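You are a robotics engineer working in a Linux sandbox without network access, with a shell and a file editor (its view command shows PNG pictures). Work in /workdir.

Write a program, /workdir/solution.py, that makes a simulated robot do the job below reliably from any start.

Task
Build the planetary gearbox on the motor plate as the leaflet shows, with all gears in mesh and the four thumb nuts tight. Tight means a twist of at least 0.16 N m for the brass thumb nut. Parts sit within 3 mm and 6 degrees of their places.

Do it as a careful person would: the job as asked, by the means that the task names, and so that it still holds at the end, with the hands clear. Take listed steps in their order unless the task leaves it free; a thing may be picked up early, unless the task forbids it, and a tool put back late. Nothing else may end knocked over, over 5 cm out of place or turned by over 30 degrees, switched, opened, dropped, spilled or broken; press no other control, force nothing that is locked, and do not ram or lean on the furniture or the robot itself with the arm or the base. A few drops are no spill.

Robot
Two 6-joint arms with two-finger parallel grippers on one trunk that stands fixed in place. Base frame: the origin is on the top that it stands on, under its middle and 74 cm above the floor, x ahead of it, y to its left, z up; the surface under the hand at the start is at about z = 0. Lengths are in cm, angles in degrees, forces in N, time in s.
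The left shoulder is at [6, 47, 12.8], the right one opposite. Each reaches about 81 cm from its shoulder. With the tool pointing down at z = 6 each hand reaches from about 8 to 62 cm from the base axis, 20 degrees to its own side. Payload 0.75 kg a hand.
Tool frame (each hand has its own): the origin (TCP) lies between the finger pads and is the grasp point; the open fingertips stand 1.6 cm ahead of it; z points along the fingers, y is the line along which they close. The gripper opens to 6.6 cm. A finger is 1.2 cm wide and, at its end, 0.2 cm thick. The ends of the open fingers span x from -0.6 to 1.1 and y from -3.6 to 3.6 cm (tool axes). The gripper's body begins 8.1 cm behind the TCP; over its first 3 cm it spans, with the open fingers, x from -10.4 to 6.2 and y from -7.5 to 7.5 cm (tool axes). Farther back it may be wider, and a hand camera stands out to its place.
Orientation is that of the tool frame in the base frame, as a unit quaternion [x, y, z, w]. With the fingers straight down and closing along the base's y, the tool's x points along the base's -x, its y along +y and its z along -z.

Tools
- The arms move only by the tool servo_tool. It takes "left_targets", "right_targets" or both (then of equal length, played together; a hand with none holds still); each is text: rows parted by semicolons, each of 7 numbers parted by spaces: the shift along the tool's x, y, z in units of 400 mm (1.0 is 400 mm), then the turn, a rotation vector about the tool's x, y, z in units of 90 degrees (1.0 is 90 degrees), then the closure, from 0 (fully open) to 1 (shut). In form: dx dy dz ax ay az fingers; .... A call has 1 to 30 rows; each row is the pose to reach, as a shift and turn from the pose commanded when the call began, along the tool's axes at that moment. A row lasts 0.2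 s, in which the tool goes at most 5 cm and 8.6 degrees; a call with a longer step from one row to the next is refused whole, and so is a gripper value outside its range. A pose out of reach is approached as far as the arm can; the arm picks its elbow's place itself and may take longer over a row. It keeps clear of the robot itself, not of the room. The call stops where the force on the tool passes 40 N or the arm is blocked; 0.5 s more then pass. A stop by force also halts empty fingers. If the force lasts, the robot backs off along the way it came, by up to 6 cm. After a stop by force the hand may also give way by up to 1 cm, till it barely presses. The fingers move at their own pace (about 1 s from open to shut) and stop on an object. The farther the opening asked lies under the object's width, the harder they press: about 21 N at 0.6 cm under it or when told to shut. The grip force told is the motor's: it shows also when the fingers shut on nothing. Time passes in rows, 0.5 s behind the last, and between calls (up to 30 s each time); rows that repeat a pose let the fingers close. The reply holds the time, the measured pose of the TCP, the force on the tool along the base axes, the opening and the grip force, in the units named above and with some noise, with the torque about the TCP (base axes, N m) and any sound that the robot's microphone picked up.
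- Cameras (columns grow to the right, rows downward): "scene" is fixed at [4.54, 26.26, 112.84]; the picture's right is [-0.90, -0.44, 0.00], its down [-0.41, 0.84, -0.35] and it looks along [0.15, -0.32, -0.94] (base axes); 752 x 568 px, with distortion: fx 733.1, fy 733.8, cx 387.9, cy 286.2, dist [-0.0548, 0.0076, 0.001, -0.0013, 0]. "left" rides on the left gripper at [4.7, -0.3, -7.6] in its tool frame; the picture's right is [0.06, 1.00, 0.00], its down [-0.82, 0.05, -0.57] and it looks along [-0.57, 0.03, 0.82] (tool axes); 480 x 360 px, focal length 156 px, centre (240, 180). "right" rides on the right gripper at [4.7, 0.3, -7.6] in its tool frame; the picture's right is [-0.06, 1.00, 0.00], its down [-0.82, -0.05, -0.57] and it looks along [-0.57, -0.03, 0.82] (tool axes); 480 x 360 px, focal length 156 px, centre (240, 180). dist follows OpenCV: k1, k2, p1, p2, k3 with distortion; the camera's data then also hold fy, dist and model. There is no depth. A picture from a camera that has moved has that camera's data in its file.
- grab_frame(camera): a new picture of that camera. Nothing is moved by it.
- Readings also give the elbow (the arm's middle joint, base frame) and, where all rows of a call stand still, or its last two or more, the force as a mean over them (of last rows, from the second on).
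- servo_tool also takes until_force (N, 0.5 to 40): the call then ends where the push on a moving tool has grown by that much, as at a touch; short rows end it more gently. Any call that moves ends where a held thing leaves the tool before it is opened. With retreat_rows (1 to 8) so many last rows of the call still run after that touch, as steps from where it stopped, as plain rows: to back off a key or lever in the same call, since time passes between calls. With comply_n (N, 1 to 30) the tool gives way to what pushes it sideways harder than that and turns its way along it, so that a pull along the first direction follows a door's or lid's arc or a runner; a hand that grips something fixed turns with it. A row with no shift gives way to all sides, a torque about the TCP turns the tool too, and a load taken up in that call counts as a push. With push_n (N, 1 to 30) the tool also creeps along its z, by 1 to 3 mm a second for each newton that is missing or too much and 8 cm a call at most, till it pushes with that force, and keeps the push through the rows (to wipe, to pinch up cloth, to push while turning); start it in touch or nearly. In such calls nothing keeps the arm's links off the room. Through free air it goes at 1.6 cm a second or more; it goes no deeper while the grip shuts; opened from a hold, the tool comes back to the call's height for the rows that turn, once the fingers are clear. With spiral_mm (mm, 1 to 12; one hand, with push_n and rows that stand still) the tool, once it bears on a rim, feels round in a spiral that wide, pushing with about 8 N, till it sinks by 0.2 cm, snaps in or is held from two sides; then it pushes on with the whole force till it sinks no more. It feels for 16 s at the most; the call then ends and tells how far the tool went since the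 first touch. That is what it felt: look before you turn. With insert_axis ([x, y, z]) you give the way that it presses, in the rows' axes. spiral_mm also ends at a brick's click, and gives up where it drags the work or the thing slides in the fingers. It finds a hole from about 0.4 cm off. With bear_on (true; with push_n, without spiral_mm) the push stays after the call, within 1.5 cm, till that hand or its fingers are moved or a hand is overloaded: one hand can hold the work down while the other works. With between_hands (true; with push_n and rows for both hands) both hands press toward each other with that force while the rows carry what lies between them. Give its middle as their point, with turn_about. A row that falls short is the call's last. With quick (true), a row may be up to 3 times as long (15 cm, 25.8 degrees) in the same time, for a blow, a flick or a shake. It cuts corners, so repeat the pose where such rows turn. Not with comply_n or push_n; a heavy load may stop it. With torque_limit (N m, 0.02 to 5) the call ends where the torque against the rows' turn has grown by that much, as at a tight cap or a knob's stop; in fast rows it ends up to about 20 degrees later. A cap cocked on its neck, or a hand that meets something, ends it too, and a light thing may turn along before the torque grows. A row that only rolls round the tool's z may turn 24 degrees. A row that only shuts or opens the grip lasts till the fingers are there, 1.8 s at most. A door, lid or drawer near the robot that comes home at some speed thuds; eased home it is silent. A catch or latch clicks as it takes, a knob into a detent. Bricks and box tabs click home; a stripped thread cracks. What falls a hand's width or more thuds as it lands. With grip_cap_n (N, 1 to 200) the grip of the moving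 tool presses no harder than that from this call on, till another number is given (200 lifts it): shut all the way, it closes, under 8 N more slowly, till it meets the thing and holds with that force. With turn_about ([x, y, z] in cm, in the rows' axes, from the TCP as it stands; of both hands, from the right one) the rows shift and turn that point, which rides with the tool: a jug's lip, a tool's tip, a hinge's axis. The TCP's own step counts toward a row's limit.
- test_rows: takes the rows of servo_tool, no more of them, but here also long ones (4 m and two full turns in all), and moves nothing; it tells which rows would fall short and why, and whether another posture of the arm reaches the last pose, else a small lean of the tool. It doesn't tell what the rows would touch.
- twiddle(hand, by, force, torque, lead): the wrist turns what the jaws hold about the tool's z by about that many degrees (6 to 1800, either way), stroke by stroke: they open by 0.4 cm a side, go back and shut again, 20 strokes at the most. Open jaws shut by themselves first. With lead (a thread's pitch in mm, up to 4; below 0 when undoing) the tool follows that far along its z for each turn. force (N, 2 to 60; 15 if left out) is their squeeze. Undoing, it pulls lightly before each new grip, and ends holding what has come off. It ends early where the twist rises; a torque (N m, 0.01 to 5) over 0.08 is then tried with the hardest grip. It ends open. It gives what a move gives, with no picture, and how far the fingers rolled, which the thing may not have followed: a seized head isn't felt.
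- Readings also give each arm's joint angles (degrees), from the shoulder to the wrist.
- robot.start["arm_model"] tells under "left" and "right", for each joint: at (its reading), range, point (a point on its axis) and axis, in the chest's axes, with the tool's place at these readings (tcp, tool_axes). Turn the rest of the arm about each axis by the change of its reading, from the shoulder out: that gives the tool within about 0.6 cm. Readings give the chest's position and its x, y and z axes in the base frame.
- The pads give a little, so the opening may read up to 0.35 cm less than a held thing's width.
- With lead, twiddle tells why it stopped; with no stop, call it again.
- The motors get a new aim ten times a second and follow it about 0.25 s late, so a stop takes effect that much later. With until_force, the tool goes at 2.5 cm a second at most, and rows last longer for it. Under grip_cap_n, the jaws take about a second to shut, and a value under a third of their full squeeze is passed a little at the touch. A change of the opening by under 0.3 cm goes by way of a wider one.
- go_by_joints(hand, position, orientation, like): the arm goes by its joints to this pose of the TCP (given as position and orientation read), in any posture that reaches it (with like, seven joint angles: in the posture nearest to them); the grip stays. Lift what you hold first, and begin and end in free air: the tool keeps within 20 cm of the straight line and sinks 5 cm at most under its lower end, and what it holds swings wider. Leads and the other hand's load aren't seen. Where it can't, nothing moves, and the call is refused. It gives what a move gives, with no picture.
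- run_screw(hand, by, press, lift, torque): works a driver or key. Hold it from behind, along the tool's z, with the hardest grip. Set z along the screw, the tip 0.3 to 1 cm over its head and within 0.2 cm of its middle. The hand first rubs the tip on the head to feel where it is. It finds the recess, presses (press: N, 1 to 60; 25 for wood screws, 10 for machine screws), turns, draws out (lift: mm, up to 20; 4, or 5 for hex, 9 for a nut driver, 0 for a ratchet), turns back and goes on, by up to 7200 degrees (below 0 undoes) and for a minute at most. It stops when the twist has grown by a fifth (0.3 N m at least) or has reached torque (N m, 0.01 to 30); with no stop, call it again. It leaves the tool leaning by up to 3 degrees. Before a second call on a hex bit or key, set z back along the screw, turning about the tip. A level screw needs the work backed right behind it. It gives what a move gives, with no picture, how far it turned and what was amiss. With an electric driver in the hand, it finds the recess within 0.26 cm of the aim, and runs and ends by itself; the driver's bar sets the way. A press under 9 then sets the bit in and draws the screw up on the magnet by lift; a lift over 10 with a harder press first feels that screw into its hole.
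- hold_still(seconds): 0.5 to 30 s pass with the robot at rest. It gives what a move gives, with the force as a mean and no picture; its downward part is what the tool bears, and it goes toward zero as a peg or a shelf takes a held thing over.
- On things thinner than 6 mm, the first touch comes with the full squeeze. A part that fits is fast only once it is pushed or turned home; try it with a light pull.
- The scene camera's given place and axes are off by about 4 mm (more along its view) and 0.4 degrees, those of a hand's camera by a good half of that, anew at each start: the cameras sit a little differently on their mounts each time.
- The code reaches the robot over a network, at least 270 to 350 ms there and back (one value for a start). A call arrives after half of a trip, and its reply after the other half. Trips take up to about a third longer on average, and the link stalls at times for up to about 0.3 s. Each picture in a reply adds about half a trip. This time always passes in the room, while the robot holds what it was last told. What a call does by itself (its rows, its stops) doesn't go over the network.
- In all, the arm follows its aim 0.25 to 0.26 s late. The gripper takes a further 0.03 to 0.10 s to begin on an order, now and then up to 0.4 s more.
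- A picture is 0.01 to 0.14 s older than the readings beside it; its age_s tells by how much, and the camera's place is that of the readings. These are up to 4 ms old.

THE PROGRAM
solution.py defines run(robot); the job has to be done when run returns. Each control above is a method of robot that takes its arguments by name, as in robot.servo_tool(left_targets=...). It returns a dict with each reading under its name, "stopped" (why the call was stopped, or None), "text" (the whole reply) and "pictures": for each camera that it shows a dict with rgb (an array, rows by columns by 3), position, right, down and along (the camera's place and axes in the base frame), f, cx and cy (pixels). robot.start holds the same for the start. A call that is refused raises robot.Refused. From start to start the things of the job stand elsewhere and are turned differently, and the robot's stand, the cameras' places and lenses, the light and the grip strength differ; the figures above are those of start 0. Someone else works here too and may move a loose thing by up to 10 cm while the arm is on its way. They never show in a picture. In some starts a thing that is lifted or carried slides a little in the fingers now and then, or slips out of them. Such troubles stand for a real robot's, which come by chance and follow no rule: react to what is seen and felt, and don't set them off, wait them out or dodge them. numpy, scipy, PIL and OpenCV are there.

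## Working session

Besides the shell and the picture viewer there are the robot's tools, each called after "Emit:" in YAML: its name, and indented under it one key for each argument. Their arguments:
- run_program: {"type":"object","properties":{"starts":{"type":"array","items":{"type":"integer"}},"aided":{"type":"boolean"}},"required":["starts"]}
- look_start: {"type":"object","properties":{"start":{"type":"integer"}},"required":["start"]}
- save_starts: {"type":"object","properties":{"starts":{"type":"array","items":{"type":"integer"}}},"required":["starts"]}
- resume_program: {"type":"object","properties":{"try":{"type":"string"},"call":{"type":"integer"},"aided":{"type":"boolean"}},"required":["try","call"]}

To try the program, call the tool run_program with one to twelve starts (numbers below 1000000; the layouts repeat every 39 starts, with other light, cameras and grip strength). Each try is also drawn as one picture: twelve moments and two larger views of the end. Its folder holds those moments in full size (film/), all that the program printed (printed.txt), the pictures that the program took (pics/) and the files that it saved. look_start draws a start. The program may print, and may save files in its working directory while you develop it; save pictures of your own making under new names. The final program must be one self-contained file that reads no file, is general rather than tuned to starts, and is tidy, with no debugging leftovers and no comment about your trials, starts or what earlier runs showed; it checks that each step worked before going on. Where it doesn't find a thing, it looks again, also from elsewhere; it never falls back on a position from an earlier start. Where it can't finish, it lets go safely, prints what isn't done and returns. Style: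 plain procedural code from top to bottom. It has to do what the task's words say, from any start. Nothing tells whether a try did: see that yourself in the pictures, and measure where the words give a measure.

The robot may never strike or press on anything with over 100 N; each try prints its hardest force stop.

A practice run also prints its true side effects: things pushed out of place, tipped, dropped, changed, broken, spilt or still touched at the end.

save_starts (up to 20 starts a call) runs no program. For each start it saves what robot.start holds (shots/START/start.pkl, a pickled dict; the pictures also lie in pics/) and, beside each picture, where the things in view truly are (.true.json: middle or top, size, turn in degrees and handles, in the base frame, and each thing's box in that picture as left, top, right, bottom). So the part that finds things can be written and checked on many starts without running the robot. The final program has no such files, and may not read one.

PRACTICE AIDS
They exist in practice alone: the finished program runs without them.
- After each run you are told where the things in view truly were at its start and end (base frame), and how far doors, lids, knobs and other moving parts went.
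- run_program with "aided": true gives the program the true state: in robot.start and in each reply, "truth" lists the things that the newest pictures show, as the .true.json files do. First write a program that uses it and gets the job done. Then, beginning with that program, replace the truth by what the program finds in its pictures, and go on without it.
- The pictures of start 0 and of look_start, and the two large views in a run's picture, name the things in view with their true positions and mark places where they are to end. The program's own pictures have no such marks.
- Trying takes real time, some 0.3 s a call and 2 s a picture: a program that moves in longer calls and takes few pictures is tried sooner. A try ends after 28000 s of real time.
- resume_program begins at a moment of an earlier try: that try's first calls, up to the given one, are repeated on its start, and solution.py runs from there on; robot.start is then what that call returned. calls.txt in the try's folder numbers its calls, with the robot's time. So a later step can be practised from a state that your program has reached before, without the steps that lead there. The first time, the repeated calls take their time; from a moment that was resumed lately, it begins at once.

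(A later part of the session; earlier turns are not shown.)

```bash
cd /workdir && for f in src/[a-h]_*.py; do awk -v f=$(basename $f) 'length>120 && !/^ *say\(/ {print f": "$0}' $f; done | sed 's/^\([a-h]\)_[a-z]*\.py/\1/'
```

```text
a:                 grip=(1.8, 0.3, 1.9), entry=2.25, seat=0.17, teeth=12, pitch_radius=1.5, rests=(108,), waist=(2.4, 1.9)),
a:                    grip=(1.42, 0.3, 3.0), entry=1.35, seat=0.22, teeth=18, pitch_radius=2.25, rests=(90, 180), waist=(0.6, 4.9)),
a:         arm['drawn mount'] = pose(rot_z(side * 3.45 * DEG), 0) @ pose(rot_y(-35 * DEG) @ rot_z(90 * DEG), [4.708, 0, -7.6])
a:         arm['camera shift'] = (given_camera(robot.start['pictures'][hand]) - arm['command'] @ arm['mount'])[:3, 3] * [1, 1, 0]
b:     return not any(send(hand, [untwist(invert(ARM[hand]['command']) @ command) for command in commands[first:first + 20]])
b:     return (np.array([0, 0.79 * load, 0.3, 0, 0.05, 0]) - way * np.array([0.15, 0.54 * load, 0.45, 0.15, 0.25, 0.2])) * DEG
b:                                                     orientation=list(Rotation.from_matrix(arm['command'][:3, :3]).as_quat())))
b:     """Lowers a point of the tool to a place below it by the shoulder alone, stirring and twisting more and more on the way."""
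c:     return {'name': name, 'image': cv2.GaussianBlur(image, (0, 0), 0.55), 'camera': given_camera(picture), 'f': f, 'centre': centre}
d:     'sun': dict(tint=np.array([-0.7, 0.3, 0.7]), top=[(0.26, LIGHTER)], foot=[(0.26, LIGHTER)], fallen=1.15, stray=0.35),
d:     'planet': dict(tint=np.array([0.7, 0, -1]), top=[(0.75, LIGHTER), (1.48, ANY)], foot=[(1.12, LIGHTER)] * 2, fallen=1.3, stray=0.35),
d:         edges = [np.c_[arm[:, :3] @ rot_z(angle).T, arm[:, 3:6] @ rot_z(angle).T, arm[:, 6:]] for angle in np.arange(4) * np.pi / 2]
d:         sight = outline[:, None, :3] + np.linspace(-3, 3, 61)[:, None] * (rays / np.linalg.norm(rays, axis=1, keepdims=True))[:, None]
d:             clear &= ~((np.hypot(sight[..., 0], sight[..., 1]) < radius) & (sight[..., 2] > low) & (sight[..., 2] < high)).any(1)
d:                      lambda camera: (part_edges if tilt is None else outline_edges)(kind, camera), place, spread, reaches, prior=prior)
d:     """Corrects the pose of the held part in the tool's frame; where it isn't as it was taken, tries how it may have slid."""
d:         fit = fit_edges([view], lambda y: [invert(grip @ twist(y)) @ mount], lambda camera: part_edges(held['kind'], camera),
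d:     slides = [pose(rot_y(tilt * DEG), [x, 0, z + 1]) for x in (-0.4, 0, 0.4) for z in (-0.5, 0, 0.5) for tilt in (-8, 0, 8)]
d:     share, grip = max((fit_near(slide @ shifted(held['grip'], -UP), np.zeros(6)) for slide in slides), key=lambda fit: fit[0])
e:     """The colour of the table's wood as each camera renders it, as ratios to its blue, and whether it is blown white."""
e:     return {'wood': wood & (light > -0.9), 'flat': table | (red < -0.45), 'blown': blown, 'grey': white & (light < -0.2),
e:     return shared / (cv2.contourArea(hull) + cv2.contourArea(outline) - shared) * wood_round(view, kind, frame) ** 3, place
e:             lies = [(0, 0)] + [(tilt, turn) for tilt in part.get('rests', ())[:1] for turn in (0, 90) if kind in JOB['lost']]
e:             match, place = max((match_patch(view, kind, hull, start + [0, 0, 0, turn * DEG], tilt * DEG) for tilt, turn in lies),
e:         score = fit['share'] + edge_scores(view, frame, outline_edges(kind, invert(frame) @ view['camera']), np.zeros((1, 3)))[0]
e:     marks = [(view, [new for new in find_parts(view) if any(old['kind'] == new['kind'] for old in JOB['parts'])]) for view in views]
e:         cameras = [dict(view, camera=true_tool(hand, view['q'], errors) @ camera_mount(hand, errors)) for view, some in marks]
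e:                               key=lambda one: np.linalg.norm(one - place)) for new, place in zip(found, places(errors))])
e:         errors = solve(lambda x: np.r_[x / ERROR_SPREAD, np.nan_to_num(weights * (places(x) - goals)).ravel()], errors, 1)[0]
e:     return [(*arm['shoulder'][:2], -9, radius, top) for arm in ARM.values() for radius, top in ((FOOT_RADIUS, FOOT_TOP), (7.3, 15))
e:     return (votes > 0) | plate | (MAP_X[:, None] < 0) | np.any([map_distance(post) < post[3] + 1 for post in robot_posts()], 0)
e:     JOB['room'] = np.array([cv2.distanceTransform(1 - layer, cv2.DIST_L2, 3) - cv2.distanceTransform(layer, cv2.DIST_L2, 3)
f:             posts += [(*seat_of('nut', arm)[:2] * share, -9, 1.0, z + 1) for arm in range(4) for share in (0.3, 0.65, 1)]
f:             posts += [(x, y, 6.3 if kind == 'ring' else -9, radius, z + top) for radius, top in PARTS[kind]['profile'][1:]]
f:     return pose(rotation, np.array([0, side * RING_WALL, tip + 0.5 * abs(np.sin(lean * DEG))]) - rotation @ [along, 0, TIP])
f:     return 0.3 * max(longest - 58.5, 0) + 0.15 * q[5] ** 2 if ((q > JOINT_LIMITS[0]) & (q < JOINT_LIMITS[1])).all() else np.inf
f:     for style in [(lean, side) for lean in (0, 10, -10, 20, -20, 30, -30, 40) for side in ((-1, 1) if kind == 'ring' else (0,))]:
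f:     options = grasp_options(part['kind'], part['place'], np.angle(part['arms']) / 4 if part['kind'] == 'brace' else np.arctan2(y, x))
f:         for side, lean, swing in ((0, -50, 95), (0, -35, 80), (0, -15, 60), (0, 10, 35), (1, 43, 95), (1, 25, 60), (1, 0, 35)):
f:                 moves.append({'cost': shared + strain(key[0], tool, 4) + doubt(part, key), 'part': part, 'key': key, 'turn': turn,
f:                 moves.append({'cost': cost, 'part': part, 'key': key, 'turn': options[key][1], 'hold': grasp(kind, key[1]),
f:                     moves.append({'cost': cost + best_pair(there, easiest)[0] + RELAY_COST + 3 * part['relays'], 'part': part,
g:     for viewpoint in ((0, 19, 0, 0), (1, 16, 70, 0), (1, 16, -70, 0), (3, 16, 0, 20), (12, 24, 0, 0), (2, 18, 35, -10), (2, 18, -35, 10)):
g:         shade = cv2.GaussianBlur(view['image'] @ np.float32([-0.6, 1.6, -1] if kind == 'bearing' else LOOKS[kind]['tint']), (0, 0), 3)
g:         shade = np.concatenate([sample(shade, project(view, view['camera'], some)[None])[0] for some in np.array_split(spots, 4)])
g:     """Tries a part with each of these tilts and turns at the places round this one; gives the score, middle, tilt and turn of the best."""
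g:     body = np.concatenate([polar(radius * share, TURNS[::4], z) for radius, z in PARTS[kind]['profile'] for share in (0.5, 0.85)])
g:     """The score, middle, tilt and turn in the plate's frame of the best match for a part that lies loose on the gearbox."""
g:     """The cost, the tool's pose in the part's frame and the opening of the best grasp of a part that has this pose on the gearbox."""
g:             grasps.append((12 * (tight ** 2).sum() + 3 * skew ** 2 + abs(lean) / 60 - depth + strain(hand, tool, 6), invert(frame) @ tool, opening))
h:     spread = 0.08 if tilt or JOB['dazzled'][view['name']] else 0.2 if close else 0.25 if view['name'] in JOB['placers'] else 0.6
h:     fit, level = (fit_part(view, kind, start, place * [1, 1, not tilt, 1], [1, 1, one], tilt=tilt) for one in (spread, 0.05))
h:     if not travel(hand, within_reach(hand, resting(kind, listed, part['tilt']) @ move['hold'] @ pose(np.eye(3), -UP * HOVER))):
h:     """Sets the held part on the first of these spots, or else the nearest bare one, that suits its grip; lists it there."""
h:             JOB['parts'].append(dict(loose_part(kind, place, 20, 1e-3, np.exp(4j * TURNS[costs.argmin()])), relays=relays))
h:     """The held part's foot: how far it is off its seat's axis along the plate's x and y, and how high above the plate."""
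h:     frames = [over_seat(hand, move, max(0.8 - 1.4 * share, -0.1)) @ pose(rot_z(10 * DEG * np.sin(4 * np.pi * share)), 0) for share in shares]
h:     """Looks at a part that has been let go; gives how far it stands over its seat, or None if the picture doesn't tell."""
h:     """Fits the held part and checks it; takes it again where it doesn't sit. False if it is lost or still in the hand."""
```

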